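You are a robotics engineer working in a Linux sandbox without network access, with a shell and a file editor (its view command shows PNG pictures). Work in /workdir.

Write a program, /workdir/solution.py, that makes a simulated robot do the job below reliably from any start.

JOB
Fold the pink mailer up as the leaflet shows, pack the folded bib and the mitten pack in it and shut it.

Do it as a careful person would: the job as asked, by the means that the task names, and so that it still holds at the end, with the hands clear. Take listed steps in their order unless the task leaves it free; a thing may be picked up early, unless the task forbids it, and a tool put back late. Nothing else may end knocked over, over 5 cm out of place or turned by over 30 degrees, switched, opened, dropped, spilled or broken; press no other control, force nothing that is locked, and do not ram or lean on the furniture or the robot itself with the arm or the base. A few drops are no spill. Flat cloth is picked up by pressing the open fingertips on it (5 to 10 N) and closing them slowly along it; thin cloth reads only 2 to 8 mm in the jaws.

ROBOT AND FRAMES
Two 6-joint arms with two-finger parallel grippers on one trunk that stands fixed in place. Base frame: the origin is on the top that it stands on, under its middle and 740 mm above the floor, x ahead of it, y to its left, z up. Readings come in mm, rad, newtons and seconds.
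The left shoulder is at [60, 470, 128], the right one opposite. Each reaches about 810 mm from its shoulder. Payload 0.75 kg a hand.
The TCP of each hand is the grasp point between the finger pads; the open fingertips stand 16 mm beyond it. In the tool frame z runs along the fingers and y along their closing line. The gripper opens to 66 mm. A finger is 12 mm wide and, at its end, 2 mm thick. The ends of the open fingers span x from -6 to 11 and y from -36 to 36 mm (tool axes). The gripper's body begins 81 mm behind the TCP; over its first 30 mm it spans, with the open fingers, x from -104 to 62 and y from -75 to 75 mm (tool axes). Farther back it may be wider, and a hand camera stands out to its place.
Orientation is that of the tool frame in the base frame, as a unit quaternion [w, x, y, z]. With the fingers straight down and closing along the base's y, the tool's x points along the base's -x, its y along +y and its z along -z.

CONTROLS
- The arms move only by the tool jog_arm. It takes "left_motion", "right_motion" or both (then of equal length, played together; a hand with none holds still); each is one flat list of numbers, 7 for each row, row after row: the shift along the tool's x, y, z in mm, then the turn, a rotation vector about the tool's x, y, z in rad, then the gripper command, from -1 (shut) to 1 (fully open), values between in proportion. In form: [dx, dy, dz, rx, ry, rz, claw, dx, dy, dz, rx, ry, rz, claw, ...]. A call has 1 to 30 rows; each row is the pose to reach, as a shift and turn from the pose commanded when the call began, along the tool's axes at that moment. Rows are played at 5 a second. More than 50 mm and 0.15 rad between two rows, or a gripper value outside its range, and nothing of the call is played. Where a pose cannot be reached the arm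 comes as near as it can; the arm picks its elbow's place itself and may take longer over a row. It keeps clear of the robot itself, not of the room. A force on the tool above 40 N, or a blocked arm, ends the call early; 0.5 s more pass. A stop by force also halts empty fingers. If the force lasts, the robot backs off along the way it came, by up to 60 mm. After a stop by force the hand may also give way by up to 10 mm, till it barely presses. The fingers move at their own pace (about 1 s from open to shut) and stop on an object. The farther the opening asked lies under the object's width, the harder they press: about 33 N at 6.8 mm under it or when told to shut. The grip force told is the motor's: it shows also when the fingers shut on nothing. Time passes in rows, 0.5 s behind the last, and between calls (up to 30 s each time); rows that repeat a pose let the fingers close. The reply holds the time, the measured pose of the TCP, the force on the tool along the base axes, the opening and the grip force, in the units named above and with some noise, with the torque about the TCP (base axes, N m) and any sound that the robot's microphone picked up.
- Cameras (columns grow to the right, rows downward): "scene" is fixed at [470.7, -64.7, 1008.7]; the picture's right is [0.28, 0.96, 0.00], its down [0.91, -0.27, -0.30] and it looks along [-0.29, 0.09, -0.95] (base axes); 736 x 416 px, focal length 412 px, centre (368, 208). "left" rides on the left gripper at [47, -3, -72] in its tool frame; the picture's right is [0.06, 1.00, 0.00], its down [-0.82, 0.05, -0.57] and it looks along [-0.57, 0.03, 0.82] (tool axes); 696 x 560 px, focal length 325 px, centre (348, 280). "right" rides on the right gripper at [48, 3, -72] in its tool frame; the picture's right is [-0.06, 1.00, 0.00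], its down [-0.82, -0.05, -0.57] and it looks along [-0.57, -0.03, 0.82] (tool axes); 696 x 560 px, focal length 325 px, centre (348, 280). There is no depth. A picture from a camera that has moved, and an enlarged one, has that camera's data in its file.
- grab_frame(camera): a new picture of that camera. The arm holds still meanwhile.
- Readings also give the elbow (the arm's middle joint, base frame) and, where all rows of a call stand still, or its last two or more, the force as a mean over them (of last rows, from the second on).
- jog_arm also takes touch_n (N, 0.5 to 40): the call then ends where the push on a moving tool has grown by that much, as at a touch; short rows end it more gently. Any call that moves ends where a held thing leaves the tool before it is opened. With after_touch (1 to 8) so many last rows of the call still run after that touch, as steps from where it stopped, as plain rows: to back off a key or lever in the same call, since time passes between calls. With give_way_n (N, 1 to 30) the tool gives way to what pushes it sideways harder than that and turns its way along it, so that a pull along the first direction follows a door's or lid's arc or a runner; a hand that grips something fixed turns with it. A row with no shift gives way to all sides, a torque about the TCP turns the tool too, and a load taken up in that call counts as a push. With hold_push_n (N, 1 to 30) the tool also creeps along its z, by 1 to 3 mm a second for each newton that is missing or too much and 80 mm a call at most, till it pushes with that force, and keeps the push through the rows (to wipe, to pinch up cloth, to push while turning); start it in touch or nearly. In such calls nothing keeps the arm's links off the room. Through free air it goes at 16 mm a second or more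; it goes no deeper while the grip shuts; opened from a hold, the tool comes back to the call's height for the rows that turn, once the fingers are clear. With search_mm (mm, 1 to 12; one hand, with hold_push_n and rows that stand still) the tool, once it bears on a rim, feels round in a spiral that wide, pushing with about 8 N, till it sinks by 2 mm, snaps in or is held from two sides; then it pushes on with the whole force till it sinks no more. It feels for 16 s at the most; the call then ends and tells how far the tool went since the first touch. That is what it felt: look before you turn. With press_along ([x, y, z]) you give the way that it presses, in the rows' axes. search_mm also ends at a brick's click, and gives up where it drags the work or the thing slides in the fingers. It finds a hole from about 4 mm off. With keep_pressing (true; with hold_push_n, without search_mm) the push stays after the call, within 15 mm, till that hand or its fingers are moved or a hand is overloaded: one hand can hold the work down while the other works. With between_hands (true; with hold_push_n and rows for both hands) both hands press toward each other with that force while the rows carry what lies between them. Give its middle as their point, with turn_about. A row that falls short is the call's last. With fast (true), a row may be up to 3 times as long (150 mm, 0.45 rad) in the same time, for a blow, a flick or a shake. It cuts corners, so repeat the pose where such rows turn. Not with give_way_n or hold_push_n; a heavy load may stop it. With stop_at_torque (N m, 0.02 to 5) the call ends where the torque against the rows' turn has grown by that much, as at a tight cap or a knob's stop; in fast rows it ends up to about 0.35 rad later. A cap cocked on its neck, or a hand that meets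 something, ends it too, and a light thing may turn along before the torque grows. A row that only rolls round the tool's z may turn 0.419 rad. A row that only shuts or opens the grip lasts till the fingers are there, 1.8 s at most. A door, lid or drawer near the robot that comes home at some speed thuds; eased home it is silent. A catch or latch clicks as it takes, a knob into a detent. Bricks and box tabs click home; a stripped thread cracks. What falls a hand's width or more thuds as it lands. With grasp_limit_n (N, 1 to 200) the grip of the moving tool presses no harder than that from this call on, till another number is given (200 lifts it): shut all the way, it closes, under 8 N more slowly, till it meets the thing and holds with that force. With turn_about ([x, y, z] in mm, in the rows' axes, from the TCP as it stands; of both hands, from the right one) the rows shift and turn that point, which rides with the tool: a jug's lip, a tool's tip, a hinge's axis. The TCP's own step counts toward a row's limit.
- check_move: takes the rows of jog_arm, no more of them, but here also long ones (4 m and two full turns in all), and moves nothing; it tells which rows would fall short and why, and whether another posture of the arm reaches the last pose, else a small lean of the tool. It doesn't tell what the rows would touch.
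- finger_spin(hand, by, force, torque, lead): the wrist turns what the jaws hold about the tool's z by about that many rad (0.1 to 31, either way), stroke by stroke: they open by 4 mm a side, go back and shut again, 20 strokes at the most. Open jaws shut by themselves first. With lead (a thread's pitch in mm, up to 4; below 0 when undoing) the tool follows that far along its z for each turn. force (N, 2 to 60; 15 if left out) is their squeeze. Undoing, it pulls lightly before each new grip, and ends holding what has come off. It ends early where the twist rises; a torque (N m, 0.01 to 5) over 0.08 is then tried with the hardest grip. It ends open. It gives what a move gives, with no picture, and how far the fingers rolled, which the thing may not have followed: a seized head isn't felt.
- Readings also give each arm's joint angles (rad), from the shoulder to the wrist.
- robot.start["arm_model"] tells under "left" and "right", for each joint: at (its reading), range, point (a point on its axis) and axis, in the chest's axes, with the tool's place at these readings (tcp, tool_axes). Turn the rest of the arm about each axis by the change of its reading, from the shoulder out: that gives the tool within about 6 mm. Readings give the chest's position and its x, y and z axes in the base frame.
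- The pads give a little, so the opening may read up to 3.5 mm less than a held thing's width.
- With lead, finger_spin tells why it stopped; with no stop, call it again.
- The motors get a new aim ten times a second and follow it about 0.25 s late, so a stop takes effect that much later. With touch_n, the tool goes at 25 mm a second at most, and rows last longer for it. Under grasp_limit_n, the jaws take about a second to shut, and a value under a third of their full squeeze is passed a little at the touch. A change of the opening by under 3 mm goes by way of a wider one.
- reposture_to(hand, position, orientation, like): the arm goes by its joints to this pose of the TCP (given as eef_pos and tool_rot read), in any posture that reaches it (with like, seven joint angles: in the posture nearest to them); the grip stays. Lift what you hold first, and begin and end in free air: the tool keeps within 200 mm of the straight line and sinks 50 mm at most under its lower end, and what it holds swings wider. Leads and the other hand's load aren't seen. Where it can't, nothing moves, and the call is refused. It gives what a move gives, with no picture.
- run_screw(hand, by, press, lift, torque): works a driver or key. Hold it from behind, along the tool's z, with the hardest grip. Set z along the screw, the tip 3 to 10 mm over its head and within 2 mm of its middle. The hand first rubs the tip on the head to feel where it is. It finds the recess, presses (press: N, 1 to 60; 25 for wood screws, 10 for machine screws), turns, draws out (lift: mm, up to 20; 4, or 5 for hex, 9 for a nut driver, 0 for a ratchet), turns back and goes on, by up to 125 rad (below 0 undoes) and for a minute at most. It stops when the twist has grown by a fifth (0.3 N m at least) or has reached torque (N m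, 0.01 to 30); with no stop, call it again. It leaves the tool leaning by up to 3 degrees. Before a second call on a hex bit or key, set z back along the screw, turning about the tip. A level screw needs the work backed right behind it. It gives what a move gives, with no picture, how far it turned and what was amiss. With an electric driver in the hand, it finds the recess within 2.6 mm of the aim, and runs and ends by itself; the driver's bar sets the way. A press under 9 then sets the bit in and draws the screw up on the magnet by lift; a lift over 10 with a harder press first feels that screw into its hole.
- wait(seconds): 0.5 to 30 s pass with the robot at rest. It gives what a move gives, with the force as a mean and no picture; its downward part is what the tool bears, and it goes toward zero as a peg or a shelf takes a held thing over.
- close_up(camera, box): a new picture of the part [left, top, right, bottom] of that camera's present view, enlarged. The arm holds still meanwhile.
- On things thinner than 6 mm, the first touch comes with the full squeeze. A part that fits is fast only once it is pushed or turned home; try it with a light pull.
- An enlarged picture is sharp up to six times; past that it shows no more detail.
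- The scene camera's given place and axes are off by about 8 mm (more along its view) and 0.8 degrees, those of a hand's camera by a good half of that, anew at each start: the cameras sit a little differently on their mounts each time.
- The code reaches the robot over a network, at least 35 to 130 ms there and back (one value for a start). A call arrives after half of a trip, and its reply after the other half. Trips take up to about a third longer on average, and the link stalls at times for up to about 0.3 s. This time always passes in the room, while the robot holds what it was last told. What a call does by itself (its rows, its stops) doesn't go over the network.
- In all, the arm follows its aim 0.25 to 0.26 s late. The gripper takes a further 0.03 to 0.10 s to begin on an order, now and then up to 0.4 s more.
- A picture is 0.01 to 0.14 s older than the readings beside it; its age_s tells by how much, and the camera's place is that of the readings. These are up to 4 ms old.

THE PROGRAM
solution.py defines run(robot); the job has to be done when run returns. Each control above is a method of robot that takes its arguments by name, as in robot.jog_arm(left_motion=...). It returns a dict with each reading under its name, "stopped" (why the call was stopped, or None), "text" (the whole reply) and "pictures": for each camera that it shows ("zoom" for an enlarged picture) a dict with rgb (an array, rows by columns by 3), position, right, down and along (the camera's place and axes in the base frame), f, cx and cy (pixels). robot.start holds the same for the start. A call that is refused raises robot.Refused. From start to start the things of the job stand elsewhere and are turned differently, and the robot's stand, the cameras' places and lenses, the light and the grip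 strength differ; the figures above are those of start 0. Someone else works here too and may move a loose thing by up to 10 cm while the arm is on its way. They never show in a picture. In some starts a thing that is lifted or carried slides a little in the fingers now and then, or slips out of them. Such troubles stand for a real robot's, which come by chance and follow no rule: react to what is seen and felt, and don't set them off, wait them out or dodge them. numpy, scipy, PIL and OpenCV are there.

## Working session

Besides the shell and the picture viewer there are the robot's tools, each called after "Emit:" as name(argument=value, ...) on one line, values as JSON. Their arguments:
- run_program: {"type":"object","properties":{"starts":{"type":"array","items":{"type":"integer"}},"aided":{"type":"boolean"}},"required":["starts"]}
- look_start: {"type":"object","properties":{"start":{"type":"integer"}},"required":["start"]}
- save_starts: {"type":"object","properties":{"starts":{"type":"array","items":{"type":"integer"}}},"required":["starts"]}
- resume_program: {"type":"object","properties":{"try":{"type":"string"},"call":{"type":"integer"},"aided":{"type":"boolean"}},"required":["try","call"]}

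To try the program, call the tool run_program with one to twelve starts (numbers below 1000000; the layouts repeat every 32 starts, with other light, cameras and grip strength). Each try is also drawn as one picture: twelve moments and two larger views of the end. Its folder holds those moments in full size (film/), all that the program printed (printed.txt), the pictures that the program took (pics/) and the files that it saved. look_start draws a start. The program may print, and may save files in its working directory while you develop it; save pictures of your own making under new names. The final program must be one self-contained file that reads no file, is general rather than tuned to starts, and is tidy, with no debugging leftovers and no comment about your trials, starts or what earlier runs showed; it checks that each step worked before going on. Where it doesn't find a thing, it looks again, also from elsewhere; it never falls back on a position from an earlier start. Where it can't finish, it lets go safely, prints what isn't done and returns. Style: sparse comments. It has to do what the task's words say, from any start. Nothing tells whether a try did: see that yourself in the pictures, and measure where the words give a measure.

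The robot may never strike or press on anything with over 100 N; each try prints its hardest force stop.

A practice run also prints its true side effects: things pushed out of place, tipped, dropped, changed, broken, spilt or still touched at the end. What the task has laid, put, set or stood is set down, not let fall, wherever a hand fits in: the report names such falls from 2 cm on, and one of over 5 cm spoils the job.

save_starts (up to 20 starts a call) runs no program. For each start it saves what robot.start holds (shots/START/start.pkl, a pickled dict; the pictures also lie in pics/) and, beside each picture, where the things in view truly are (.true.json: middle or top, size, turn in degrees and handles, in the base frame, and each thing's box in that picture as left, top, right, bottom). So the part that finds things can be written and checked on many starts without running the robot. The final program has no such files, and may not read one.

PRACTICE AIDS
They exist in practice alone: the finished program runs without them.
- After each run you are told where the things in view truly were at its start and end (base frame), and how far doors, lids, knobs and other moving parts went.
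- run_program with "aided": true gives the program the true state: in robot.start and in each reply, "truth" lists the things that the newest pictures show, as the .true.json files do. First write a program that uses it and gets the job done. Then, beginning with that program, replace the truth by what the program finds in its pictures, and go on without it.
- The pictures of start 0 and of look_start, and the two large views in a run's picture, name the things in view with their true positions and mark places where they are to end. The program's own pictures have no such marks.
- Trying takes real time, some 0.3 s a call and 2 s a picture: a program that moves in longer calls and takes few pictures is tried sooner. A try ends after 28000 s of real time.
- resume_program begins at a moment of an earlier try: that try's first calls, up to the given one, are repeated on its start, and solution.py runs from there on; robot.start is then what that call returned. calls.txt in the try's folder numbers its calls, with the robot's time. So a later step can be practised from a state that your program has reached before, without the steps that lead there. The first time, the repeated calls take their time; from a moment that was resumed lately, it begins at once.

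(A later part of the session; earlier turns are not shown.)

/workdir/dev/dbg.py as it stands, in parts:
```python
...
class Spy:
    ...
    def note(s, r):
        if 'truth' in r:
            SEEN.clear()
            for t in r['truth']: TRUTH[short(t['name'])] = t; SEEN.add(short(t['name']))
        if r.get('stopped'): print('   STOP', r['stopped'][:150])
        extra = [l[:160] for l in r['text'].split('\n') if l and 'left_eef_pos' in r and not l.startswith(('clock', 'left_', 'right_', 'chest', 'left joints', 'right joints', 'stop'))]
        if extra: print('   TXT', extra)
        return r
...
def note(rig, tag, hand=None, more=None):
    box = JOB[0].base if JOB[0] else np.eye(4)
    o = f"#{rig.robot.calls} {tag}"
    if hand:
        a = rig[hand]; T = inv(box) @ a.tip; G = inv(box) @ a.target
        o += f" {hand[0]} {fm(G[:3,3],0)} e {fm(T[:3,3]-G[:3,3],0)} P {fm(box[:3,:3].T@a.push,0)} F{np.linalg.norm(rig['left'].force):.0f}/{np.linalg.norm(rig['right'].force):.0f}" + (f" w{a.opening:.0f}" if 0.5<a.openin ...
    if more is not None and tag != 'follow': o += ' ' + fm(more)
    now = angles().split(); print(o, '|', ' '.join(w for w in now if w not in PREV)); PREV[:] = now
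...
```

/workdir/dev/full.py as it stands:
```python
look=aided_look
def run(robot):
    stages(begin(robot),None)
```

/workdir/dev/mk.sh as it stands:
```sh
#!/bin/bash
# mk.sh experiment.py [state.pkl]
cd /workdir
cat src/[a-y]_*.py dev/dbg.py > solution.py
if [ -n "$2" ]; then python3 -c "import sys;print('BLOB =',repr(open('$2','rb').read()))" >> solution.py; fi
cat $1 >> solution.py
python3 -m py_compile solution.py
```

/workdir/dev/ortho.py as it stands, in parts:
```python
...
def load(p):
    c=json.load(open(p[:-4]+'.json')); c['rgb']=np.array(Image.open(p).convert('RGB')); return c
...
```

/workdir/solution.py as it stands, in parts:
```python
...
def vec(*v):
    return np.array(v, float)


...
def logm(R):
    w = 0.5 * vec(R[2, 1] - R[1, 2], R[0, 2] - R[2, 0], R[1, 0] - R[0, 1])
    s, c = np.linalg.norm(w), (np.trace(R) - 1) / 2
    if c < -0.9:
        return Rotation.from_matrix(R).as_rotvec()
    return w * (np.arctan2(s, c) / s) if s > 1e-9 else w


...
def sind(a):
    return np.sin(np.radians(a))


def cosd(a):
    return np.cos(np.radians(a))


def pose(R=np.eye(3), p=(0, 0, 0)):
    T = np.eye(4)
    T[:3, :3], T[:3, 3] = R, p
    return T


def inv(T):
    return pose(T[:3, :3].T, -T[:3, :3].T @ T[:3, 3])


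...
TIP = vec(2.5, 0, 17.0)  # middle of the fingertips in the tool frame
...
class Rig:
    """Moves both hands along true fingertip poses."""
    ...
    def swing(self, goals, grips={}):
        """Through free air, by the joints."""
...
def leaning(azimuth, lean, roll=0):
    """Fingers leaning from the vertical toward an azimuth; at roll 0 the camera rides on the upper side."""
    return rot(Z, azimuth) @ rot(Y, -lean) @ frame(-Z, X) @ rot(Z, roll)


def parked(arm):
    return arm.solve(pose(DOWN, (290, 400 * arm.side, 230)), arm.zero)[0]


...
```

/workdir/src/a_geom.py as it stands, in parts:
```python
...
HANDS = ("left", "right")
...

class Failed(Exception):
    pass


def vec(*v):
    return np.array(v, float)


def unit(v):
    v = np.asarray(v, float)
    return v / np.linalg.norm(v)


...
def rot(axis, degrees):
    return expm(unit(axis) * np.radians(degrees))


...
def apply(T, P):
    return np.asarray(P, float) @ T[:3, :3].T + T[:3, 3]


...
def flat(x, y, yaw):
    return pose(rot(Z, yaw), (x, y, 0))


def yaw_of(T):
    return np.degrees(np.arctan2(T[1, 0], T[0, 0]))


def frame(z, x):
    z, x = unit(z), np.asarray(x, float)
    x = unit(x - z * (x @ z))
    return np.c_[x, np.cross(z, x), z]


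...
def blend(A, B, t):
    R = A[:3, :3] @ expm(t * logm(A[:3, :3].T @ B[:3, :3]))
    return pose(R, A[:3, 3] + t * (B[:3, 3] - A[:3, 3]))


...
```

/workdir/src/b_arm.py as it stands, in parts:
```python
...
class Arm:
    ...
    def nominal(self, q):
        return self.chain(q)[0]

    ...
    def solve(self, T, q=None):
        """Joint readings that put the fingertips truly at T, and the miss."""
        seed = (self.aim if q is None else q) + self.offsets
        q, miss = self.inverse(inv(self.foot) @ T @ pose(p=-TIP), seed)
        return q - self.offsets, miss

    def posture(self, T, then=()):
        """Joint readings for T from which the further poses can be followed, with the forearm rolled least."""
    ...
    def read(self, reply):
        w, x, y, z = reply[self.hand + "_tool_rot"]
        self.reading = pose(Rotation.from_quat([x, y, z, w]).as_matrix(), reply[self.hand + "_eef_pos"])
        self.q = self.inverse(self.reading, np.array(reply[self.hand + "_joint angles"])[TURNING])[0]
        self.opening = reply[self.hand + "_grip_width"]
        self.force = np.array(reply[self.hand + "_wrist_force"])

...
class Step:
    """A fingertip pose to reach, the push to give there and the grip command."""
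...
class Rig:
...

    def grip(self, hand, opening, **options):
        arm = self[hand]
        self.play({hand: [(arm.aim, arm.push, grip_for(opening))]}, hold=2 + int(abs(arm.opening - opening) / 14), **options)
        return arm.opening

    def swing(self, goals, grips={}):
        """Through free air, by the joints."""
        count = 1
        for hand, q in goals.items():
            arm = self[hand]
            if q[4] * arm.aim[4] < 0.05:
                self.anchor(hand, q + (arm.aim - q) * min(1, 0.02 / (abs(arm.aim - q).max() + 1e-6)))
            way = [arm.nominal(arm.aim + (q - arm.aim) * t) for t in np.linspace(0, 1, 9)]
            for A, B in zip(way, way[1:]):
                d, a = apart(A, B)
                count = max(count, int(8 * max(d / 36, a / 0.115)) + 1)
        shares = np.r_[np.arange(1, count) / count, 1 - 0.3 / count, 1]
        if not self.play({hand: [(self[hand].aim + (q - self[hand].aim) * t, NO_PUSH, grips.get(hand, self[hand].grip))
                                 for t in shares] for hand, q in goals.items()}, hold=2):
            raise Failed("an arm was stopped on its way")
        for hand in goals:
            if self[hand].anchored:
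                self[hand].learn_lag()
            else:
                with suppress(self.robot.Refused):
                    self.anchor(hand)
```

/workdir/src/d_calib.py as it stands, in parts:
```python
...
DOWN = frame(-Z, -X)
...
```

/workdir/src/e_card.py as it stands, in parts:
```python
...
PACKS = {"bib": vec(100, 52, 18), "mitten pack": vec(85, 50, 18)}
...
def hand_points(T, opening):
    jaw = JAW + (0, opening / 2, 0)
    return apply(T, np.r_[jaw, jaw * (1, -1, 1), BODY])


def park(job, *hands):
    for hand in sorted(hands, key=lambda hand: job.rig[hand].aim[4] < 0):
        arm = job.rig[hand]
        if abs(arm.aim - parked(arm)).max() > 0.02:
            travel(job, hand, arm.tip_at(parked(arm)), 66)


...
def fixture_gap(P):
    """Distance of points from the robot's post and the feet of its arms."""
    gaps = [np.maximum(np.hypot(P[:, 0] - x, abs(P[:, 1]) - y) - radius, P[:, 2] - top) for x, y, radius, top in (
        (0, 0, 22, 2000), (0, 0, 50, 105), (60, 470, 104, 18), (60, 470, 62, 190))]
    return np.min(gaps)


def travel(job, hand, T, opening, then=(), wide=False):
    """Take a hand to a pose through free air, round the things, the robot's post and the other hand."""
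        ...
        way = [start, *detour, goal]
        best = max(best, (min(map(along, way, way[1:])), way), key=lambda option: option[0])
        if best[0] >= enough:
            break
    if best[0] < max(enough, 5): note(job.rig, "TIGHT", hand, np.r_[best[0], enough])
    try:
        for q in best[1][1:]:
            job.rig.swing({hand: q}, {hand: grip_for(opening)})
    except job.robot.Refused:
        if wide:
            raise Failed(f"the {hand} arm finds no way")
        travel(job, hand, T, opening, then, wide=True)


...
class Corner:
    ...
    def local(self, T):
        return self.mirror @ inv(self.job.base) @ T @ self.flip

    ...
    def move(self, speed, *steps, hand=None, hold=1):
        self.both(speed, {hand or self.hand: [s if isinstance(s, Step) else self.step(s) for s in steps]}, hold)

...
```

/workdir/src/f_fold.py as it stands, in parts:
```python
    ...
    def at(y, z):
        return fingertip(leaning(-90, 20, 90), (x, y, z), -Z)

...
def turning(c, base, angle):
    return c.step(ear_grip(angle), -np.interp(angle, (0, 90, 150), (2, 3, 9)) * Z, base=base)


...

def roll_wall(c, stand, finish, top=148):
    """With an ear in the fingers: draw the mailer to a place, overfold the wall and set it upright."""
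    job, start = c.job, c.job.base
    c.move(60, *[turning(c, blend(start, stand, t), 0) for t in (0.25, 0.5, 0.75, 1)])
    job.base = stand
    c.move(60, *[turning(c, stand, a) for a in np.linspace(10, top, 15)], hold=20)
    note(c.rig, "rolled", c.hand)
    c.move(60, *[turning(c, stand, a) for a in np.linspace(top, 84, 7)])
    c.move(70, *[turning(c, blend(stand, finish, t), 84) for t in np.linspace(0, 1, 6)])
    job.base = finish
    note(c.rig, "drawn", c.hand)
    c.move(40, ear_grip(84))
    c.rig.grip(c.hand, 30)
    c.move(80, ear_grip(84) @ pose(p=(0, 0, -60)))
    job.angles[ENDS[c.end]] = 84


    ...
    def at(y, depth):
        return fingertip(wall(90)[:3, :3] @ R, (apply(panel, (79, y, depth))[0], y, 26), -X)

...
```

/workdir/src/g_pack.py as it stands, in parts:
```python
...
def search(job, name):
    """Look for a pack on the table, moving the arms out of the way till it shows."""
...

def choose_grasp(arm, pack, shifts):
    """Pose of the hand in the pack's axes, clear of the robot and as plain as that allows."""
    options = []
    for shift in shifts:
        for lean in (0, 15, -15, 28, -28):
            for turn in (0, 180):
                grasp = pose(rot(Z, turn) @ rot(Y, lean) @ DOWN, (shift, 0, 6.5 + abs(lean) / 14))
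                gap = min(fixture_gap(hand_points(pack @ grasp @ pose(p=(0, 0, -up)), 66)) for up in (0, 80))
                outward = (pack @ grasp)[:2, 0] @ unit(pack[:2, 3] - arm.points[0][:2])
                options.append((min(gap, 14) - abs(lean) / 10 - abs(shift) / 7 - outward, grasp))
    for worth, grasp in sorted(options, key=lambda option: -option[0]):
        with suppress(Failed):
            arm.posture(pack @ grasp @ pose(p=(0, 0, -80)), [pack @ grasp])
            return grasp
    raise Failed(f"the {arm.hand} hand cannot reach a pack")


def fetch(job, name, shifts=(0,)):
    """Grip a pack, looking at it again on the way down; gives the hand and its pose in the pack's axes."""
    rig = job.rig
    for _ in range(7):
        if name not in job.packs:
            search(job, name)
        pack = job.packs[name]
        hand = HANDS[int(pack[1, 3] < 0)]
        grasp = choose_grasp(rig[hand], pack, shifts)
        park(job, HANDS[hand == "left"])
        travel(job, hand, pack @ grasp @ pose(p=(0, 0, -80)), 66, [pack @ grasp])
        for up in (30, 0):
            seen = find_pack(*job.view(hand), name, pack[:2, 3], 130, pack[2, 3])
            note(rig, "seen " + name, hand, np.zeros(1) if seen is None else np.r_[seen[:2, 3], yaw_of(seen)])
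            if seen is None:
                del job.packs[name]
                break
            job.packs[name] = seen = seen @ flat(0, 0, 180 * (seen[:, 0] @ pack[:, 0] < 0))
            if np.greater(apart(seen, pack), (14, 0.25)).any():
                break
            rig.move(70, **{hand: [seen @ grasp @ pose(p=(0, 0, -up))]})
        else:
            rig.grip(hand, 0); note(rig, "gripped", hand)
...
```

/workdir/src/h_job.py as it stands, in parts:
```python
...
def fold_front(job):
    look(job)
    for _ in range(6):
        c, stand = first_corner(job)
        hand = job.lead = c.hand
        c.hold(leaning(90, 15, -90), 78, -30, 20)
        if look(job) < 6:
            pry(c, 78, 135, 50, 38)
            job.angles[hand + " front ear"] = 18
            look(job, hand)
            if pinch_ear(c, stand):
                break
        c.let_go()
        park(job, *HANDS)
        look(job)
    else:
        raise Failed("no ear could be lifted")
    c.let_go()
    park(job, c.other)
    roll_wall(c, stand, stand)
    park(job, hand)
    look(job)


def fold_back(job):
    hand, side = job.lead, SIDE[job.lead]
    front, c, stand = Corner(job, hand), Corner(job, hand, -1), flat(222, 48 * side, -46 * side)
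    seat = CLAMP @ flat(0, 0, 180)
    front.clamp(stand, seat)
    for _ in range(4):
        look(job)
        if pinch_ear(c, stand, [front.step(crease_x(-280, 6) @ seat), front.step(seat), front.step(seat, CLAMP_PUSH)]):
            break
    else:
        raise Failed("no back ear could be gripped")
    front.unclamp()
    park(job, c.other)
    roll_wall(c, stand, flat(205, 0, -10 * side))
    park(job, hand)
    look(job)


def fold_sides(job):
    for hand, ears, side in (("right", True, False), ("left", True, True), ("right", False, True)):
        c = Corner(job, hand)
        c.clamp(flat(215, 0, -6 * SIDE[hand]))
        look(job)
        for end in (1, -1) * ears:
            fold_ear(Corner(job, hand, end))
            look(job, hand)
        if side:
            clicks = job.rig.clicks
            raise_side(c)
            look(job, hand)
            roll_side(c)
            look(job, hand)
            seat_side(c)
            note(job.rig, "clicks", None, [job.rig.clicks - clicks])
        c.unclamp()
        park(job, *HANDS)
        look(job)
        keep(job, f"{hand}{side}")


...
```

```bash
cd /workdir; grep -n "def roll_side" -A32 dev/f_fold_v2.py | head -80; ls runs/045_start4 runs/046_start4; cut -c1-250 runs/045_start4/printed.txt | head -40
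```

```text
154:def roll_side(c):
155-    """One finger rolls the inner wall over the ears while the other backs the outer wall."""
156-    def at(y, z, lean, opening=66, push=(0, 0)):
157-        return c.step(fingertip(leaning(-90, lean, 90), (10, y, z), -Y, opening), vec(0, *push), opening)
158-
159-    rise = [at(90 + 108 * cosd(a), HINGE + 108 * sind(a), 32, push=(-a / 90, 0)) for a in (34, 48, 62, 76, 90)]
160-    over = [at(88 - 46 * sind(a), 65 + 46 * cosd(a), 32, push=(-2 * cosd(a), -2 * sind(a))) for a in range(15, 91, 15)]
161-    hook = [at(43, 53, 28, 60, (0, -2)), at(49, 42, 23, 49, (0, -2))]
162-    # The tabs ride up on the floor before they reach their slots.
163-    home = [at(56, 32, 17, 40, (0, -1)), at(64, 27, 12, 29), at(71, 28, 7, 20), at(77, 30, 3, 13), at(80, 31, 0, 9)]
164-    c.go(c.local(at(205, 62, 32).T), 66, rise + over + hook + home)
165-    c.move(80, *rise)
166-    c.move(45, *over, hold=5); note(c.rig, "over", c.hand)
167-    c.move(35, *hook, *home, hold=3); note(c.rig, "home", c.hand)
168-    c.rig.grip(c.hand, 0, grasp_limit_n=15)
169-    c.move(60, at(85, 30, 0, 0, (0, -16)), hold=5); note(c.rig, "pressed", c.hand)
170-    c.move(60, at(85, 30, 0, 0))
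171-    c.rig.grip(c.hand, 30, grasp_limit_n=200)
172-    c.move(90, at(70, 95, 0, 30))
173-    for part in ("outer", "top", "inner"):
174-        c.job.angles[f"{c.hand} {part}"] = 90
175-
176-
177-def seat_side(c):
178-    """Press on the rolled wall's top till its tabs click into the floor."""
179-    top, clicks = pose(leaning(-90, 0, 180), (10, 83, 67)), c.rig.clicks
180-    c.go(pose(p=(0, 0, 30)) @ top, 30, [top])
181-    c.move(50, top)
182-    for force in (8, 14, 20, 26):
183-        c.move(60, c.step(top, -force * Z), hold=6); note(c.rig, "pressed", c.hand)
184-        if c.rig.clicks >= clicks + 2 and force > 15:
185-            break
186-    c.move(90, top, pose(p=(0, 0, 40)) @ top)
runs/045_start4:
aleft1.pkl
aright0.pkl
aright1.pkl
calls.txt
film
film.png
pics
printed.txt
solution.py

runs/046_start4:
a7.pkl
calls.txt
film
film.png
pics
printed.txt
solution.py
   TXT ['taken']
  restore left 0.3
  restore right 0.6
  relook off 3.3,-1.5 2.0
#4 clamped l 54,30,32 e 0,-2,0 P 0,0,0 F4/2 w2 | B209,-4,2 -9° Lback_ear=-10 Lfront_ear=-8 Rback_ear=-2 Rfront_ear=4 Rtop=0 back=78 front=90
#5 stand l 54,30,32 e -2,1,0 P 0,0,-7 F4/1 w2 | B215,1,2 6°
  relook off 2.8,-1.4 -0.2
#12 squeezed r 49,-64,31 e -3,0,-1 P 0,0,0 F5/2 w12 | B212,3,2 5° Lfront_ear=158 Rfront_ear=3
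#15 done | Lfront_ear=93
  relook off 2.8,-2.3 1.0
#17 flip r -114,-150,162 e 0,0,0 P 0,0,0 F3/4 -0.2,0.3,-0.1,1.7,0.4,-1.9 | 
#24 squeezed r -51,-64,32 e 1,0,1 P 0,0,0 F3/2 w11 | B212,4,2 Lback_ear=160 Llid_wing=1 back=88
#27 done | B213,3,2 6° Lback_ear=94 back=84
  relook off -1.0,0.1 -1.0
#32 flip r 39,-410,227 e 1,0,0 P 0,0,0 F3/4 w42 0.6,0.3,0.2,-1.0,-1.2,0.2 | B212,3,2 Router=0 back?=83 front?=84
#33 free | 
  relook off 1.0,-0.1 -0.0
saved aright0 at call 33
#36 clamped r 54,-30,32 e 0,2,0 P 0,0,0 F2/4 w2 | B211,4,2 back=82 front=90
#37 stand r 54,-30,32 e -2,0,0 P 0,0,-7 F1/7 w2 | B216,-1,2 -6° back=81
  relook off 1.8,1.1 -0.2
#44 squeezed l 49,64,31 e -3,-1,0 P 0,0,0 F3/4 w12 | B213,-4,2 -5° Llid_wing?=1 Rfront_ear=159
#47 done | -6° Rfront_ear=93
  relook off 2.7,3.3 0.0
#49 flip l -113,150,162 e 1,0,0 P 0,0,0 F4/3 0.0,0.2,-0.3,0.5,1.0,-0.2 | Lback_ear=93 Llid_wing=1
#56 squeezed l -51,64,32 e 1,0,1 P 0,0,0 F2/4 w10 | B214,-4,2 Llid_wing?=1 Rback_ear=161 Rlid_wing=1 back=88
#59 done | -7° Rback_ear=94 back=84
  relook off -1.0,-0.1 1.0
#60 flip l 21,229,168 e 0,0,0 P 0,0,0 F3/3 w42 0.2,0.0,0.2,-1.2,-1.0,0.3 | Llid_wing=1 Rlid_wing?=1
#63 lifted r 56,-33,45 e 1,0,1 P 0,0,0 F3/6 w2 | B215,-6,14 t6 Llid_wing?=1 Louter=3 back=82 front=82
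#65 under l 20,173,67 e -1,0,0 P 0,0,1 F6/8 | B215,-4,2 -8° Louter=1 Rinner=6 Rlid_wing=1 Router=17 Rtop=7 back=81 front=90
#66 raised l 20,59,124 e 0,-1,1 P 0,-1,0 F6/8 | Rinner=5 Router=87 Rtop=6
#67 off l 20,226,74 e 0,-1,1 P 0,0,0 F4/9 | Rinner=1 Rlid_wing?=1 Router=44 Rtop=1
  relook off -1.0,-0.1 1.0
#69 rise l 10,118,91 e 0,-1,1 P 0,-1,0 F5/9 | Rinner=3 Rlid_wing=1 Router=89 Rtop=3
#70 over l 10,84,80 e 1,1,0 P 0,-1,-1 F6/9 | Rinner=13 Router=90 Rtop=34
#71 over l 10,70,47 e 1,1,-1 P 0,0,-2 F3/9 | Rinner=18 Rtop=77
#72 hook l 10,72,32 e 0,-1,0 P 0,0,-2 F5/9 w49 | Rback_ear=90 Rinner=42 Router=88 Rtop=84 back=82
#73 home l 10,85,18 e 0,-3,10 P 0,0,-4 F21/9 w16 | Rback_ear=92 Rfront_ear=90 Rinner=92 Router=90 Rtop=77
#75 pressed l 10,81,18 e 0,5,-6 P 0,0,-14 F10/8 w10 | Rback_ear=90 Rinner=110 Rtop=69
```

```bash
cd /workdir; cut -c1-250 runs/046_start4/printed.txt | head -40; cut -c1-250 runs/044_start4/printed.txt | head -50; grep -n "def roll_side" -A25 dev/f_fold_old.py
```

```text
   TXT ['taken']
  restore left 0.7
  restore right 0.3
  relook off -1.8,2.2 -0.0
   TXT ['heard: click, click']
#4 pressed l 10,83,67 e 0,0,-1 P 0,0,-8 F13/3 w30 | B217,-2,2 6° Lfront_ear=90 Linner=100 Llid_wing?=1 Louter?=90 Ltop=80 Rfront_ear=90 Rinner=98 Rlid_wing=1 Router=90 Rtop=81 back=83 front=91
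#5 pressed l 10,83,67 e 0,0,-1 P 0,0,-14 F16/3 w30 | Rinner=95 Rtop=85
#6 pressed l 10,83,67 e 0,1,-2 P 0,0,-20 F21/3 w30 | B217,-2,3 t1 Rinner=92 Rtop=88 back=84
True
#8 free | B217,-1,2 Llid_wing=1 Louter=90 Rtop=87 back?=84 front?=91
  relook off -0.1,-1.0 -0.0
#11 pressed r 10,-83,67 e -1,0,-1 P 0,0,-8 F3/13 w30 | Rlid_wing?=1 Router?=90 back=84 front=91
#12 pressed r 10,-83,67 e -1,0,-2 P 0,0,-14 F2/16 w30 | Linner=93 Ltop=87
#13 pressed r 10,-83,67 e -1,-1,-2 P 0,0,-20 F2/21 w30 | Linner=91 Ltop=89
#14 pressed r 10,-83,67 e -1,-1,-2 P 0,0,-26 F2/25 w30 | B216,-2,3 t1 Linner=90 Ltop=90
False
#16 free | B216,-2,2 Ltop=89 Rlid_wing=1 Router=90 back?=84 front?=91
  relook off 1.1,0.9 -0.0
saved a7 at call 16
   TXT ['taken']
  restore left 2.2
  restore right 8.9
  relook off 3.1,-0.5 -1.0
   STOP stopped in row 2 (left hand): the force on the tool changed by as much as was asked; the commanded pose now lies on the row's line, as far along as th
stopped True sag lead 1.0,-0.3,5.0
left down 2.3,-2.3,4.3
left up 2.3,-1.9,4.5
left anchored down -0.4,-1.3,0.5
   STOP stopped in row 2 (left hand): the force on the tool changed by as much as was asked; the commanded pose now lies on the row's line, as far along as th
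stopped True sag lead 0.9,-0.3,5.1
left down 0.0,0.8,3.3
left up 0.9,-0.1,2.5
left anchored down 0.5,0.4,0.0
   STOP stopped in row 1 (right hand): the force on the tool changed by as much as was asked; the commanded pose now lies on the row's line, as far along as t
stopped True sag lead 1.0,0.3,4.9
right down 0.8,1.1,5.1
right up 0.4,1.4,5.1
right anchored down -0.1,0.5,-0.1
  relook off 0.0,0.0 0.0
#31 pry r 0,-188,13 e 0,1,-1 P 0,12,-4 F19/18 | B206,-12,2 -10° Lback_ear=92 Lfront_ear=94 Llid_wing?=1 Rback_ear=89 Rfront_ear=89 Rinner=100 Rlid_wing?=1 Router=90 Rtop=80 back=83 front=84
#32 pry r 0,-187,12 e 1,3,1 P 0,13,0 F16/18 1.0,215.2,1.6 | B207,-9,2 Linner=-1 Louter=1
#33 lift r 0,-183,20 e 1,4,0 P 0,13,-1 F15/14 | B208,-4,2 Lfront_ear=93 Louter=4
#34 pried r 0,-156,66 e -2,1,-4 P 0,7,-11 F14/4 | B207,-4,2 Llid_wing=1
#37 off | B207,-5,2 Llid_wing?=1
  relook off 0.2,-7.1 0.0
end height 0.36547027543308674
#40 pry r 0,-188,13 e 0,4,0 P 0,12,-4 F16/14 | B208,-3,2
#41 pry r 0,-187,12 e 0,3,0 P 0,13,0 F17/20 -0.4,215.7,0.9 | B208,-2,2
#42 lift r 0,-184,19 e 1,4,-1 P 0,13,-1 F16/14 | B209,2,2 Louter=3
#43 pried r 0,-156,66 e -2,1,-4 P 0,7,-11 F16/4 | B209,1,2 Llid_wing=1
#46 off | Llid_wing?=1
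  relook off -0.9,-6.3 0.0
end height 0.4872919687977163
#49 pry r 0,-188,13 e -1,3,-1 P 0,12,-4 F17/15 | B209,3,2 Linner=-0 Louter=1
#50 pry r 0,-187,12 e 0,5,1 P 0,13,0 F18/16 0.5,213.7,2.2 | B210,6,2 Linner=-1
#51 lift r 0,-182,20 e 0,1,-3 P 0,13,-1 F19/17 | B210,7,2 Louter=3
#52 pried r 0,-154,67 e 0,-2,-5 P 0,7,-11 F18/11 | Linner=43 Llid_wing=1
#55 off | Linner=20 Llid_wing?=1
  relook off 0.1,-6.1 0.0
end height 21.473536487066198
#57 under r 8,-168,43 e -1,-1,-1 P 0,0,0 F14/4 | Linner=21 Louter=2
#59 raised r 8,-59,68 e 3,-5,3 P 0,3,0 F21/32 w63 | B214,13,2 Llid_wing=1 Louter=80
#60 off r 8,-183,121 e 0,0,-1 P 0,0,0 F19/5 | Llid_wing?=1 Louter=42
  relook off -2.9,-6.6 0.0
#64 crease r 10,-101,44 e 1,0,10 P 0,2,-8 F21/34 | Lback_ear=149 Lfront_ear=158 Linner=-34 Llid_wing=1 Louter=95
   STOP stopped in row 3 (right hand): the force on the tool passed its limit at 42 N (the readings are from after the stop); the commanded pose is now the me
Traceback (most recent call last):
```

```bash
cd /workdir; grep -n "def roll_side" -A26 runs/045_start4/solution.py; cat > dev/p1.py <<'E'
def run(robot):
    rig = Rig(robot); arm = rig['right']
    rig.swing({'right': parked(arm)})
    def check(poses, g):
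        rows = []
        for T in poses:
            s = inv(arm.command) @ T @ pose(p=-TIP); rows += [*s[:3,3], *logm(s[:3,:3]), g]
        return robot.check_move(right_motion=[float(v) for v in rows])
    out = []
    first = True
    for z in (6, 16, 26):
      for az in range(-30, 151, 10):
        o = vec(cosd(az), sind(az), 0); foot = vec(60, -470, 0)
        for lean in (0, 25):
            R = leaning(az + 180, lean)
            r = check([pose(R, foot + 260*o + 150*Z), pose(R, foot + 230*o + z*Z), pose(R, foot + 70*o + z*Z)], -1)
            if first: print(r.keys(), r['text']); first = False
            out.append((z, az, lean, r['text']))
    pickle.dump(out, open('probe.pkl', 'wb'))
E
dev/mk.sh dev/p1.py
```

```text
991:def roll_side(c):
992-    """One finger rolls the inner wall over the ears while the other backs the outer wall."""
993-    def at(y, z, lean, opening=66, push=(0, 0)):
994-        return c.step(fingertip(leaning(-90, lean, 90), (10, y, z), -Y, opening), vec(0, *push), opening)
995-
996-    rise = [at(90 + 108 * cosd(a), HINGE + 108 * sind(a), 32, push=(-a / 90, 0)) for a in (34, 48, 62, 76, 90)]
997-    over = [at(88 - 46 * sind(a), 65 + 46 * cosd(a), 32, push=(-2 * cosd(a), -2 * sind(a))) for a in range(15, 91, 15)]
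998-    hook = [at(43, 53, 28, 60, (0, -2)), at(49, 42, 23, 49, (0, -2))]
999-    home = [at(58, 36, 17, 38, (0, -1)), at(68, 32, 11, 24), at(75, 27, 5, 15), at(80, 22, 0, 10), at(80, 18, 0, 9, (0, -4))]
1000-    c.go(c.local(at(205, 62, 32).T), 66, rise + over + hook + home)
1001-    c.move(80, *rise); note(c.rig, "rise", c.hand)
1002-    c.move(45, *over[:3]); note(c.rig, "over", c.hand)
1003-    c.move(45, *over[3:], hold=6); note(c.rig, "over", c.hand)
1004-    c.move(40, *hook); note(c.rig, "hook", c.hand)
1005-    clicks = c.rig.clicks
1006-    c.move(35, *home, hold=6); note(c.rig, "home", c.hand)
1007-    for force in (14, 22, 28):
1008-        if c.rig.clicks > clicks:
1009-            break
1010-        c.rig.grip(c.hand, 0, grasp_limit_n=10)
1011-        c.move(60, at(80, 18, 0, 0, (0, -force)), hold=12); note(c.rig, "pressed", c.hand)
1012-        c.move(60, at(80, 19, 0, 0))
1013-    c.rig.grip(c.hand, 36, grasp_limit_n=200)
1014-    c.move(90, at(67, 100, 0, 36))
1015-    for part in ("outer", "top", "inner"):
1016-        c.job.angles[f"{c.hand} {part}"] = 90
1017-    return c.rig.clicks > clicks
```

Emit:
run_program(starts=[0], aided=true)

```text
start 0: the program ran to its end; ended at 15 s after 116 calls; force stops 0; side effects: none; picture: runs/050_start0/film.png
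truly, at the start (base frame, mm): pink mailer middle [220.0, 46.0, 2.0], turned 124.0 degrees; folded bib middle [203.0, -349.0, 9.0], turned 58.0 degrees; pink mailer inside top [216.0, 43.0, 3.0], turned 124.0 degrees; mitten pack middle [119.0, 347.0, 9.0], turned -138.0 degrees; pink mailer left inner wall middle [325.0, -111.0, 2.0], turned to 0.0 degrees (shut 90.0, open 0.0); pink mailer left wall top middle [306.0, -83.0, 2.0], turned to 0.0 degrees (shut 90.0, open 0.0); pink mailer front wall middle [290.0, 93.0, 2.0], turned to 0.0 degrees (shut 90.0, open 0.0); pink mailer right front ear middle [229.0, 183.0, 2.0], turned to -0.0 degrees (shut 90.0, open 0.0); pink mailer left outer wall middle [286.0, -54.0, 2.0], turned to -0.0 degrees (shut 90.0, open 0.0); pink mailer left front ear middle [350.0, 2.0, 2.0], turned to -0.0 degrees (shut 90.0, open 0.0); pink mailer left back ear middle [210.0, -91.0, 2.0], turned to 0.0 degrees (shut 90.0, open 0.0); pink mailer right outer wall middle [153.0, 145.0, 2.0], turned to -0.0 degrees (shut 90.0, open 0.0); pink mailer right wall top middle [133.0, 174.0, 2.0], turned to 0.0 degrees (shut 90.0, open 0.0); pink mailer left lid wing middle [135.0, -132.0, 2.0], turned to 0.0 degrees (shut 90.0, open 0.0); pink mailer right inner wall middle [114.0, 203.0, 2.0], turned to 0.0 degrees (shut 90.0, open 0.0); pink mailer back wall middle [148.0, -2.0, 2.0], turned to -0.0 degrees (shut 90.0, open 0.0)
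truly, at the end (base frame, mm): pink mailer middle [220.0, 46.0, 2.0], turned 124.0 degrees; folded bib middle [203.0, -349.0, 9.0], turned 58.0 degrees; pink mailer inside top [216.0, 43.0, 3.0], turned 124.0 degrees; mitten pack middle [119.0, 347.0, 9.0], turned -138.0 degrees; pink mailer front wall middle [290.0, 93.0, 2.0], turned to 0.0 degrees (shut 90.0, open 0.0); pink mailer right front ear middle [229.0, 183.0, 2.0], turned to -0.0 degrees (shut 90.0, open 0.0); pink mailer left front ear middle [350.0, 2.0, 2.0], turned to -0.0 degrees (shut 90.0, open 0.0); pink mailer right outer wall middle [153.0, 145.0, 2.0], turned to -0.0 degrees (shut 90.0, open 0.0); pink mailer right wall top middle [133.0, 174.0, 2.0], turned to 0.0 degrees (shut 90.0, open 0.0); pink mailer right inner wall middle [114.0, 203.0, 2.0], turned to 0.0 degrees (shut 90.0, open 0.0); pink mailer left outer wall middle [286.0, -54.0, 2.0], turned to -0.0 degrees (shut 90.0, open 0.0); pink mailer back wall middle [148.0, -2.0, 2.0], turned to -0.0 degrees (shut 90.0, open 0.0); pink mailer right back ear middle [89.0, 89.0, 2.0], turned to 0.0 degrees (shut 90.0, open 0.0); pink mailer left wall top middle [306.0, -83.0, 2.0], turned to 0.0 degrees (shut 90.0, open 0.0); pink mailer left inner wall middle [325.0, -111.0, 2.0], turned to 0.0 degrees (shut 90.0, open 0.0); pink mailer left back ear middle [210.0, -91.0, 2.0], turned to 0.0 degrees (shut 90.0, open 0.0)
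truly, parts that move: pink mailer left inner wall turns from 90 (shut) to 0 (open) degrees: 0 at the start, 0 to 0 on the way, 0 at the end; pink mailer left wall top turns from 90 (shut) to 0 (open) degrees: 0 at the start, 0 to 0 on the way, 0 at the end; pink mailer front wall turns from 90 (shut) to 0 (open) degrees: 0 at the start, 0 to 0 on the way, 0 at the end; pink mailer right front ear turns from 90 (shut) to 0 (open) degrees: -0 at the start, -0 to -0 on the way, -0 at the end; pink mailer left outer wall turns from 90 (shut) to 0 (open) degrees: -0 at the start, -0 to -0 on the way, -0 at the end; pink mailer left front ear turns from 90 (shut) to 0 (open) degrees: -0 at the start, -0 to -0 on the way, -0 at the end; pink mailer left back ear turns from 90 (shut) to 0 (open) degrees: 0 at the start, 0 to 0 on the way, 0 at the end; pink mailer right outer wall turns from 90 (shut) to 0 (open) degrees: -0 at the start, -0 to -0 on the way, -0 at the end
dict_keys(['stopped', 'text', 'right hand would fall short', 'truth', 'pictures']) right hand would fall short: row 3 (row 3: the arm would meet the robot's body; short by 61.0 mm and 0.0 rad; no clear posture reaches the last pose from here)
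```

```bash
cd /workdir; cut -c1-220 runs/045_start4/printed.txt | sed -n 41,80p; python3 - <<'E'
import pickle,re,numpy as np
o=pickle.load(open('runs/050_start0/probe.pkl','rb'))
from collections import defaultdict
T=defaultdict(list)
for z,az,lean,t in o:
    m=re.search(r'row 3: ([^;]*); short by ([\d.]+)',t)
    s='--' if not m else f"{70+float(m[2]):.0f}"+('' if 'body' in m[1] else '?')
    if re.search(r'row [12]\b',t): s+='*'
    T[z,lean].append(s)
print(list(range(-30,151,10)))
for k,v in T.items(): print(k,' '.join(v))
E
```

```text
#78 pressed l 10,81,18 e -2,5,-12 P 0,0,-22 F11/8 w9 | B214,-4,2 -7° Rinner=106 Rtop=75
#82 pressed l 10,81,18 e -3,5,-16 P 0,0,-28 F12/8 w9 | B213,-4,2 Rinner=104 Rtop=76
False
  relook off 2.1,-0.7 -1.0
#90 free | B213,-1,2 Lfront_ear=92 Llid_wing=1 Rinner=105 Rtop=74 back?=82 front?=90
  relook off 0.2,-2.0 0.0
saved aleft1 at call 90
#93 clamped l 54,30,32 e 0,0,0 P 0,0,0 F4/2 w2 | B212,-1,2 Llid_wing?=1 back=82 front=90
#94 stand l 54,30,32 e -2,2,0 P 0,0,-7 F4/1 w2 | B216,2,2 6° Louter=0
  relook off 1.7,-2.3 -0.2
#96 lifted l 56,33,45 e 0,0,0 P 0,0,0 F6/4 w2 | B216,3,12 t6 Lback_ear?=93 Rlid_wing?=1 front=82
#98 under r 20,-173,67 e -1,0,0 P 0,0,1 F10/5 | B217,2,2 7° Lback_ear=93 Linner=6 Louter=16 Ltop=7 front=90
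#99 raised r 20,-59,124 e 0,1,0 P 0,1,0 F10/6 | Lback_ear?=93 Llid_wing=1 Louter=86 Ltop=6 back?=82
#100 off r 20,-226,74 e 1,0,1 P 0,0,0 F10/5 | Linner=1 Llid_wing?=1 Louter=44 Ltop=1 back=82
  relook off -1.0,0.1 -1.0
#102 rise r 10,-118,91 e -1,1,0 P 0,1,0 F9/6 | Lback_ear=93 Linner=3 Llid_wing=1 Louter=88 Ltop=3 back?=82
#103 over r 10,-84,80 e 0,0,0 P 0,1,-1 F10/6 | Linner=13 Louter=90 Ltop=33
#104 over r 10,-70,47 e 0,-1,-2 P 0,0,-2 F10/2 | Linner=12 Louter=89 Ltop=84
#105 hook r 10,-72,32 e 0,1,0 P 0,0,-2 F10/4 w49 | Lback_ear=89 Linner=39 Llid_wing?=1 Louter=88 Ltop=88 back=83
#106 home r 10,-85,18 e -1,4,11 P 0,0,-4 F10/22 w18 | Lback_ear=90 Lfront_ear=89 Linner=80 Llid_wing=1 Louter=89 Ltop=86 back?=83
#108 pressed r 10,-81,18 e 0,1,2 P 0,0,-14 F10/17 w20 | Lback_ear=89 Lfront_ear=90 Linner=83 Llid_wing?=1 Ltop=84 back=83
#111 pressed r 10,-81,18 e -4,-5,-16 P 0,0,-22 F8/6 w9 | B216,1,2 Lback_ear=90 Linner=107 Louter=90 Ltop=73
#115 pressed r 10,-81,18 e -5,-6,-16 P 0,0,-28 F8/15 w9 | 6° Linner=104 Ltop=76
False
  relook off 2.1,0.8 1.0
#123 free | B215,0,2 Linner=103 Llid_wing=1 Rlid_wing=1 back?=82 front?=91
  relook off 0.1,1.0 -0.0
saved aright1 at call 123
[-30, -20, -10, 0, 10, 20, 30, 40, 50, 60, 70, 80, 90, 100, 110, 120, 130, 140, 150]
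(6, 0) 131 136 138 135 136 136 133 134 136 137 132 131 131 132 131 131 160 199 225
(6, 25) 108 111 111 110 111 111 110 110 110 110 109 105 108 110 108 109 130 169 195
(16, 0) 131 136 138 135 136 135 133 133 136 137 131 131 131 132 131 131 160 199 225
(16, 25) 111 114 115 112 114 114 112 113 115 112 111 108 112 112 111 111 130 169 195
(26, 0) 127 132 134 131 131 130 128 128 130 130 125 127 127 128 127 130 159 199 223
(26, 25) 114 117 117 115 116 118 116 116 118 116 114 111 114 115 114 115 129 169 195
```

```bash
cd /workdir; python3 - <<'E'
import re
def sub(path, a, b, n=1):
    s=open(path).read(); assert s.count(a)>=1, (path,a); open(path,'w').write(s.replace(a,b) if n==0 else s.replace(a,b,n))
sub('src/f_fold.py','''    c.rig.grip(c.hand, 0, grasp_limit_n=15)
    c.move(60, at(85, 30, 0, 0, (0, -16)), hold=5); note(c.rig, "pressed", c.hand)
    c.move(60, at(85, 30, 0, 0))
    c.rig.grip(c.hand, 30, grasp_limit_n=200)
''','''    c.rig.grip(c.hand, 0, grasp_limit_n=10); note(c.rig, "pinched", c.hand)
    c.move(60, at(84, 30, 0, 0, (0, -10)), at(84, 16, 0, 0, (0, -22)), hold=5); note(c.rig, "pressed", c.hand)
    c.move(100, at(84, max(c.local(c.rig[c.hand].tip)[2, 3], 4), 0, 0, (0, -6))); note(c.rig, "eased", c.hand)
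    c.rig.grip(c.hand, 30, grasp_limit_n=200); note(c.rig, "opened", c.hand)
''')
sub('src/f_fold.py','''def roll_wall(c, stand, finish, top=148):''','''def roll_wall(c, stand, top=148):''')
sub('src/f_fold.py','''    c.move(70, *[turning(c, blend(stand, finish, t), 84) for t in np.linspace(0, 1, 6)])
    job.base = finish
    note(c.rig, "drawn", c.hand)
''','')
sub('src/h_job.py','roll_wall(c, stand, stand)','roll_wall(c, stand)')
sub('src/h_job.py','roll_wall(c, stand, flat(205, 0, -10 * side))','roll_wall(c, stand)')
sub('src/h_job.py','''    for hand, ears, side in (("right", True, False), ("left", True, True), ("right", False, True)):
''','''    first = HANDS[job.lead == "left"]
    for hand, ears, side in ((first, True, False), ("left", first == "right", True), ("right", first == "left", True)):
''')
E
sed -n 1,63p dev/dry.py; cat dev/dry2.py; cut -c1-200 runs/049_start21/log.txt | tail -8;  cut -c1-200 runs/049_start10/log.txt | tail -8
```

```text
# kinematic dry run of solution.py (needs a BLOB state)
import os,runpy,sys,io,contextlib,numpy as np,pickle,traceback
G=runpy.run_path('/workdir/solution.py'); g=G['run'].__globals__
class Refused(Exception): pass
class Fake:
    Refused=Refused
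    def __init__(s):
        d=pickle.loads(G['BLOB']); s.cmd={h:v['command'].copy() for h,v in d['arms'].items()}; s.t=0
        s.arms={}
        for h,v in d['arms'].items():
            a=G['Arm'].__new__(G['Arm']); vars(a).update(v); s.arms[h]=a
        s.q={h:a.q for h,a in s.arms.items()}; s.g={h:a.grip for h,a in s.arms.items()}; s.start=s.reply(); s.n=0
    def reply(s):
        r={'stopped':None,'text':'','clock':s.t,'pictures':{k:None for k in('left','right','scene','zoom')}}
        for h,a in s.arms.items():
            s.q[h]=a.inverse(s.cmd[h],s.q[h])[0]; T=a.nominal(s.q[h]+a.lag[:,0]*a.gravity(s.q[h])); x,y,z,w=G['Rotation'].from_matrix(T[:3,:3]).as_quat()
            r.update({h+'_eef_pos':T[:3,3],h+'_tool_rot':[w,x,y,z],h+'_joint angles':np.insert(s.q[h],2,0),h+'_grip_width':33*(1+s.g[h]),h+'_wrist_force':[0,0,0]})
        return r
    def jog_arm(s,**k):
        s.n+=1
        for h in s.cmd:
            mm=k.get(h+"_motion")
            if mm is None: continue
            m=np.array(mm).reshape(-1,7); prev=np.eye(4); f=3 if k.get('fast') else 1
            for r in m:
                T=G['pose'](G['expm'](r[3:6]),r[:3]); dd,aa=G['apart'](prev,T); prev=T
                if dd>50*f or aa>.15*f: raise Refused(f'row too long {dd} {aa}')
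                s.q[h]=s.arms[h].inverse(s.cmd[h]@T,s.q[h])[0]
            s.cmd[h]=s.cmd[h]@T; s.g[h]=m[-1,6]
        s.t+=len(m)*.2+.6
        return s.reply()
    def reposture_to(s,hand,position,orientation,like=None):
        w,x,y,z=orientation; s.cmd[hand]=G['pose'](G['Rotation'].from_quat([x,y,z,w]).as_matrix(),position); s.t+=1; s.q[hand]=np.delete(like,2) if like else s.q[hand]; return s.reply()
    def wait(s,seconds): s.t+=seconds; return s.reply()
    def grab_frame(s,camera): return s.reply()
    def close_up(s,**k): return s.reply()
import collections; g['TRUTH'].update({k:{'now':20.0} for k in 'front back lid tuck_flap Rfront_ear Lfront_ear Rback_ear Lback_ear Router Rtop Rinner Louter Ltop Linner Rlid_wing Llid_wing'.split()})
GEO=dict(g); exec(open('/workdir/dev/geo.py').read(),GEO); WARN=[]
_p=g['Rig'].play
def audit(s,tracks,*a,**k):
    import inspect; swing=inspect.stack()[1].function=='swing'; worst={}; n=max(map(len,tracks.values()))
    box=g['JOB'][0].base if g['JOB'][0] else np.eye(4); A={g['tname'](k):v for k,v in g['JOB'][0].angles.items()} if g['JOB'][0] else {}
    for i in sorted(set(list(range(0,n,2))+[n-1])):
        P={h:(s[h].tip_at(tracks[h][min(i,len(tracks[h])-1)][0]),33*(1+tracks[h][min(i,len(tracks[h])-1)][2])) if h in tracks else (s[h].target,33*(1+s[h].grip)) for h in s.arms}
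        for h in tracks:
            o=[x for x in P if x!=h][0]; c=GEO['clear'](*P[h],A,box,GEO['cloud'](*P[o]),skip=())
            for kk,v in c.items():
                if (swing or kk[1][0]!='f' or kk[0] in('pole','hand','lid','Rlid_wing','Llid_wing','tuck_flap')) and not (not swing and kk[0] in g['TOUCH']): worst[kk]=min(v,worst.get(kk,99))
    b=GEO['brief'](worst,int(os.environ.get('LIM',4)))
    j5=[np.degrees(t[0][3:5]) for h in tracks for t in tracks[h]]
    if not swing and min(abs(j[1]) for j in j5)<18: b+=f' j5={min(abs(j[1]) for j in j5):.0f}'
    Q=np.degrees([t[0] for h in tracks for t in tracks[h]]); m=np.minimum(Q-np.degrees(s['left'].limits[:,0]),np.degrees(s['left'].limits[:,1])-Q).min(0)
    if m.min()<6: b+=f' limit j{m.argmin()+1} {m.min():.0f}'
    if b: WARN.append(f"#{s.robot.calls+1} {'swing' if swing else 'move'} {list(tracks)} {b}")
    return _p(s,tracks,*a,**k)
g['Rig'].play=audit
f=Fake(); o=io.StringIO(); import os; os.chdir('/tmp')
try:
    with contextlib.redirect_stdout(o): G['run'](f)
    print('dry ok',f.n,'moves',round(f.t),'s')
except Exception: print(o.getvalue()[-400:]); print(traceback.format_exc()[-700:])
if len(sys.argv)>1: print(o.getvalue())
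print('\n'.join(WARN))
# dry run of the stages after survey for given layouts: dry2.py layouts stages
import sys,os,pickle,subprocess
src=open('/workdir/dev/dry.py').read(); a=src.index("f=Fake()")
exec(src[:a]); os.chdir('/tmp'); g['DRY'][0]=True; LAY=pickle.load(open('/workdir/dev/layouts.pkl','rb')); g['TRUTH'].clear()
g['keep']=lambda *a:None
_r=Fake.reply
def reply(s):
    r=_r(s)
    for h in s.arms:
        if s.g[h]==-1: r[h+'_grip_width']=HELD[0]
    return r
HELD=[2.4]; Fake.reply=reply
g['Job'].view=lambda s,*a:(None,None)
for n in eval(sys.argv[1]):
    f=Fake(); o=io.StringIO(); WARN.clear(); l=LAY[n]
    try:
        with contextlib.redirect_stdout(o):
            job=g['resume'](f); job.angles.clear(); job.base=g['flat'](*l['box']); flat=g['flat']
            where={'bib':flat(*l.get('folded bib',(150,-300,20))),'mitten pack':flat(*l.get('mitten pack',(150,300,20)))}
            job.rig.swing({h:g['parked'](job.rig[h]) for h in g['HANDS']}); WARN.clear()
            g['find_pack']=lambda p,c,name,*a:job.packs.get(name,where[name])
            for st in sys.argv[2].split():
                HELD[0]=50 if st in('clear_table','pack') else 2.4; WARN.append(st); g['stages'](job,st)
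        print('==',n,'ok',round(f.t),'s')
    except Exception: print('==',n,traceback.format_exc()[-500:])
    print('\n'.join([x[:110] for x in o.getvalue().split('\n') if 'TIGHT' in x or 'FAILED' in x]+[w[:150] for w in WARN if w[0]!='#' or any(k in w for k in os.environ.get('K','swing,limit,j5,hand/,pole,table').split(','))]))
#39 calibrated 8.0,8.0,3.2 | fol:197,-513,9,76,t0 mit:9,189,9,-12,t0 B245,-27,2 34°
#40 scene 9.6,0.1,0.0 | 
bias 3.8,-1.2 -0.6
saved survey at call 40
   TXT ["right hand out of reach, approached as far as the arm can: row 10 (row 10: the arm would meet the robot's body; short by 3.0 mm and 0.07 rad)"]
FAILED clear_table an arm was stopped on its way
saved failed at call 49
#96 gripped l -190,420,23 e 1,0,-1 P 0,0,0 F2/1 | 
#101 seen mitten pack l -219,416,79 e 4,3,0 P 0,0,0 F4/1 43.7,334.2,14.0 | 
#103 seen mitten pack l -195,417,35 e 0,-1,1 P 0,0,0 F2/1 42.9,334.4,13.2 | 
   TXT ["left hand out of reach, approached as far as the arm can: row 3 (row 3: the arm would meet the robot's body; short by 12.0 mm and 0.0 rad)"]
#105 gripped l -187,417,20 e 1,0,-1 P 0,0,0 F3/1 | mit:45,333,9,-168,t0
#110 seen mitten pack l -219,414,79 e 0,-1,0 P 0,0,0 F2/1 37.8,357.9,8.0 | mit:39,356,9,-172,t0
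FAILED clear_table the mitten pack could not be gripped
saved failed at call 111
```

```bash
cd /workdir; python3 - <<'E'
import re
def sub(path, a, b, n=1):
    s=open(path).read(); assert s.count(a)>=1, (path,a); open(path,'w').write(s.replace(a,b) if n==0 else s.replace(a,b,n))
def subfn(path, name, new):
    s=open(path).read(); m=re.search(r'^def '+name+r'\(.*?(?=^\S|\Z)', s[s.index('def '+name+'('):][0:0]+s, re.S|re.M)
    i=s.index('def '+name+'('); j=re.search(r'\n\n\n|\Z', s[i:]).start()+i
    open(path,'w').write(s[:i]+new.strip('\n')+s[j:])
open('dev/ed.py','w').write('''import re
def sub(path, a, b, n=1):
    path='/workdir/'+path; s=open(path).read(); assert s.count(a)>=1, (path,a); open(path,'w').write(s.replace(a,b) if n==0 else s.replace(a,b,n))
def subfn(path, name, new):
    path='/workdir/'+path; s=open(path).read(); i=s.index('def '+name+'('); j=re.search(r'\\n\\n\\n|\\n*\\Z', s[i:]).start()+i
    open(path,'w').write(s[:i]+new.strip('\\n')+s[j:])
''')
E
python3 - <<'E'
import sys; sys.path.insert(0,'/workdir/dev')
from ed import *
sub('src/b_arm.py','''    def grip(self, hand, opening, **options):''','''    def allows(self, hand, first, *then):
        """Asks whether the arm keeps clear of the robot on the way to a pose and through the further ones."""
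        arm, rows = self[hand], []
        try:
            goal = arm.posture(first, then)
        except Failed:
            return False
        for q in [arm.aim + (goal - arm.aim) * t for t in np.linspace(0.1, 1, 10)] + [arm.solve(T, goal)[0] for T in then]:
            step = inv(arm.command) @ arm.nominal(q)
            rows += [*step[:3, 3], *logm(step[:3, :3]), 1]
        return "short" not in self.robot.check_move(**{hand + "_motion": [float(v) for v in rows]})["text"]

    def grip(self, hand, opening, **options):''')
sub('src/b_arm.py','''            raise Failed("an arm was stopped on its way")''','''            raise Blocked("an arm was stopped on its way")''')
sub('src/a_geom.py','''class Failed(Exception):
    pass
''','''class Failed(Exception):
    pass


class Blocked(Failed):
    pass
''')
sub('src/e_card.py','''    except job.robot.Refused:
        if wide:''','''    except (job.robot.Refused, Blocked):
        if wide:''')
subfn('src/g_pack.py','choose_grasp','''
def choose_grasp(rig, hand, pack, shifts):
    """Pose of the hand in the pack's axes, clear of the robot and as plain as that allows; or None."""
    outward, options = unit(np.r_[pack[:2, 3] - rig[hand].points[0][:2], 0]), []
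    for shift in shifts:
        for lean in (0, 15, -15, 25, -25):
            for turn in (0, 180):
                grasp = pose(rot(Z, turn) @ rot(Y, lean) @ DOWN, (shift, 0, 6.5 + abs(lean) / 14))
                gap = min(fixture_gap(hand_points(pack @ grasp @ pose(p=(0, 0, -up)), 66)) for up in (0, 80))
                if gap > 6:
                    options.append((min(gap, 14) - abs(lean) / 10 - abs(shift) / 7 - (pack @ grasp)[:3, 0] @ outward, grasp))
    for _, grasp in sorted(options, key=lambda option: -option[0]):
        nearer = pose(p=-7 * outward) @ pack @ grasp
        if rig.allows(hand, nearer @ pose(p=(0, 0, -85)), nearer @ pose(p=(0, 0, -40)), nearer):
            return grasp


def draw_out(job, hand, name):
    """Slide a pack that lies too near the robot to be gripped, with the shut fingertips on its top."""
    arm, pack = job.rig[hand], job.packs[name]
    outward = unit(np.r_[pack[:2, 3] - arm.points[0][:2], 0])
    way = 60 * unit(outward + X)
    for x in sorted(range(-30, 31, 15), key=abs):
        for turn in (0, 40, -40):
            R = leaning(yaw_of(frame(Z, -outward)) + turn, 25)
            T = pose(R, apply(pack, (x, 0, PACKS[name][2])) + 6 * outward)
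            above, end = pose(p=60 * Z) @ T, pose(p=way) @ T
            if fixture_gap(hand_points(T, 0)) > 3 and job.rig.allows(hand, above, pose(p=-4 * outward) @ T, end):
                travel(job, hand, above, 0, [T, end])
                job.rig.move(45, **{hand: [T, Step(T, -5 * Z), Step(end, -5 * Z), end, pose(p=50 * Z) @ end]})
                job.packs[name] = pose(p=way) @ pack; note(job.rig, "drawn", hand)
                return
    raise Failed(f"the {name} is out of reach")
''')
sub('src/g_pack.py','''        grasp = choose_grasp(rig[hand], pack, shifts)
        park(job, HANDS[hand == "left"])
''','''        park(job, HANDS[hand == "left"])
        grasp = choose_grasp(rig, hand, pack, shifts)
        if grasp is None:
            draw_out(job, hand, name)
            continue
''')
sub('src/g_pack.py','for _ in range(7):','for _ in range(9):')
sub('src/h_job.py','''    first = HANDS[job.lead == "left"]
    for hand, ears, side in ((first, True, False), ("left", first == "right", True), ("right", first == "left", True)):
''','''    order = [("right", True, False), ("left", True, True)] if job.lead == "left" else [("left", True, False), ("right", True, False), ("left", False, True)]
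    for hand, ears, side in order + [("right", False, True)]:
''')
sub('dev/dry.py','''    def wait(s,seconds)''','''    def check_move(s,**k): return {'text':''}
    def wait(s,seconds)''')
E
dev/mk.sh dev/full.py runs/049_start0/fold_back.pkl; timeout 550 python3 dev/dry2.py "[0,10,17,21]" "clear_table" 2>&1 | tail -30
```

```text
            ~~~~~^^^^^^^^^^^^^^^^^^^^^^^^^^^^^^^^^^^^^^^^^^^^^^^^^^^^^^^^^^^^^^^^^^^
TypeError: tuple indices must be integers or slices, not numpy.bool

clear_table
== 17    ~~~~~~~~~~~^^^^^^^^
  File "/workdir/solution.py", line 1575, in stages
    try: st(job)
         ~~^^^^^
  File "/workdir/solution.py", line 1351, in clear_table
    search(job, name)
    ~~~~~~^^^^^^^^^^^
  File "/workdir/solution.py", line 1165, in search
    first = HANDS[job.packs[name][1, 3] < 0 if name in job.packs else name == "bib"]
            ~~~~~^^^^^^^^^^^^^^^^^^^^^^^^^^^^^^^^^^^^^^^^^^^^^^^^^^^^^^^^^^^^^^^^^^^
TypeError: tuple indices must be integers or slices, not numpy.bool

clear_table
== 21    ~~~~~~~~~~~^^^^^^^^
  File "/workdir/solution.py", line 1575, in stages
    try: st(job)
         ~~^^^^^
  File "/workdir/solution.py", line 1351, in clear_table
    search(job, name)
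    ~~~~~~^^^^^^^^^^^
  File "/workdir/solution.py", line 1165, in search
    first = HANDS[job.packs[name][1, 3] < 0 if name in job.packs else name == "bib"]
            ~~~~~^^^^^^^^^^^^^^^^^^^^^^^^^^^^^^^^^^^^^^^^^^^^^^^^^^^^^^^^^^^^^^^^^^^
TypeError: tuple indices must be integers or slices, not numpy.bool

clear_table
```

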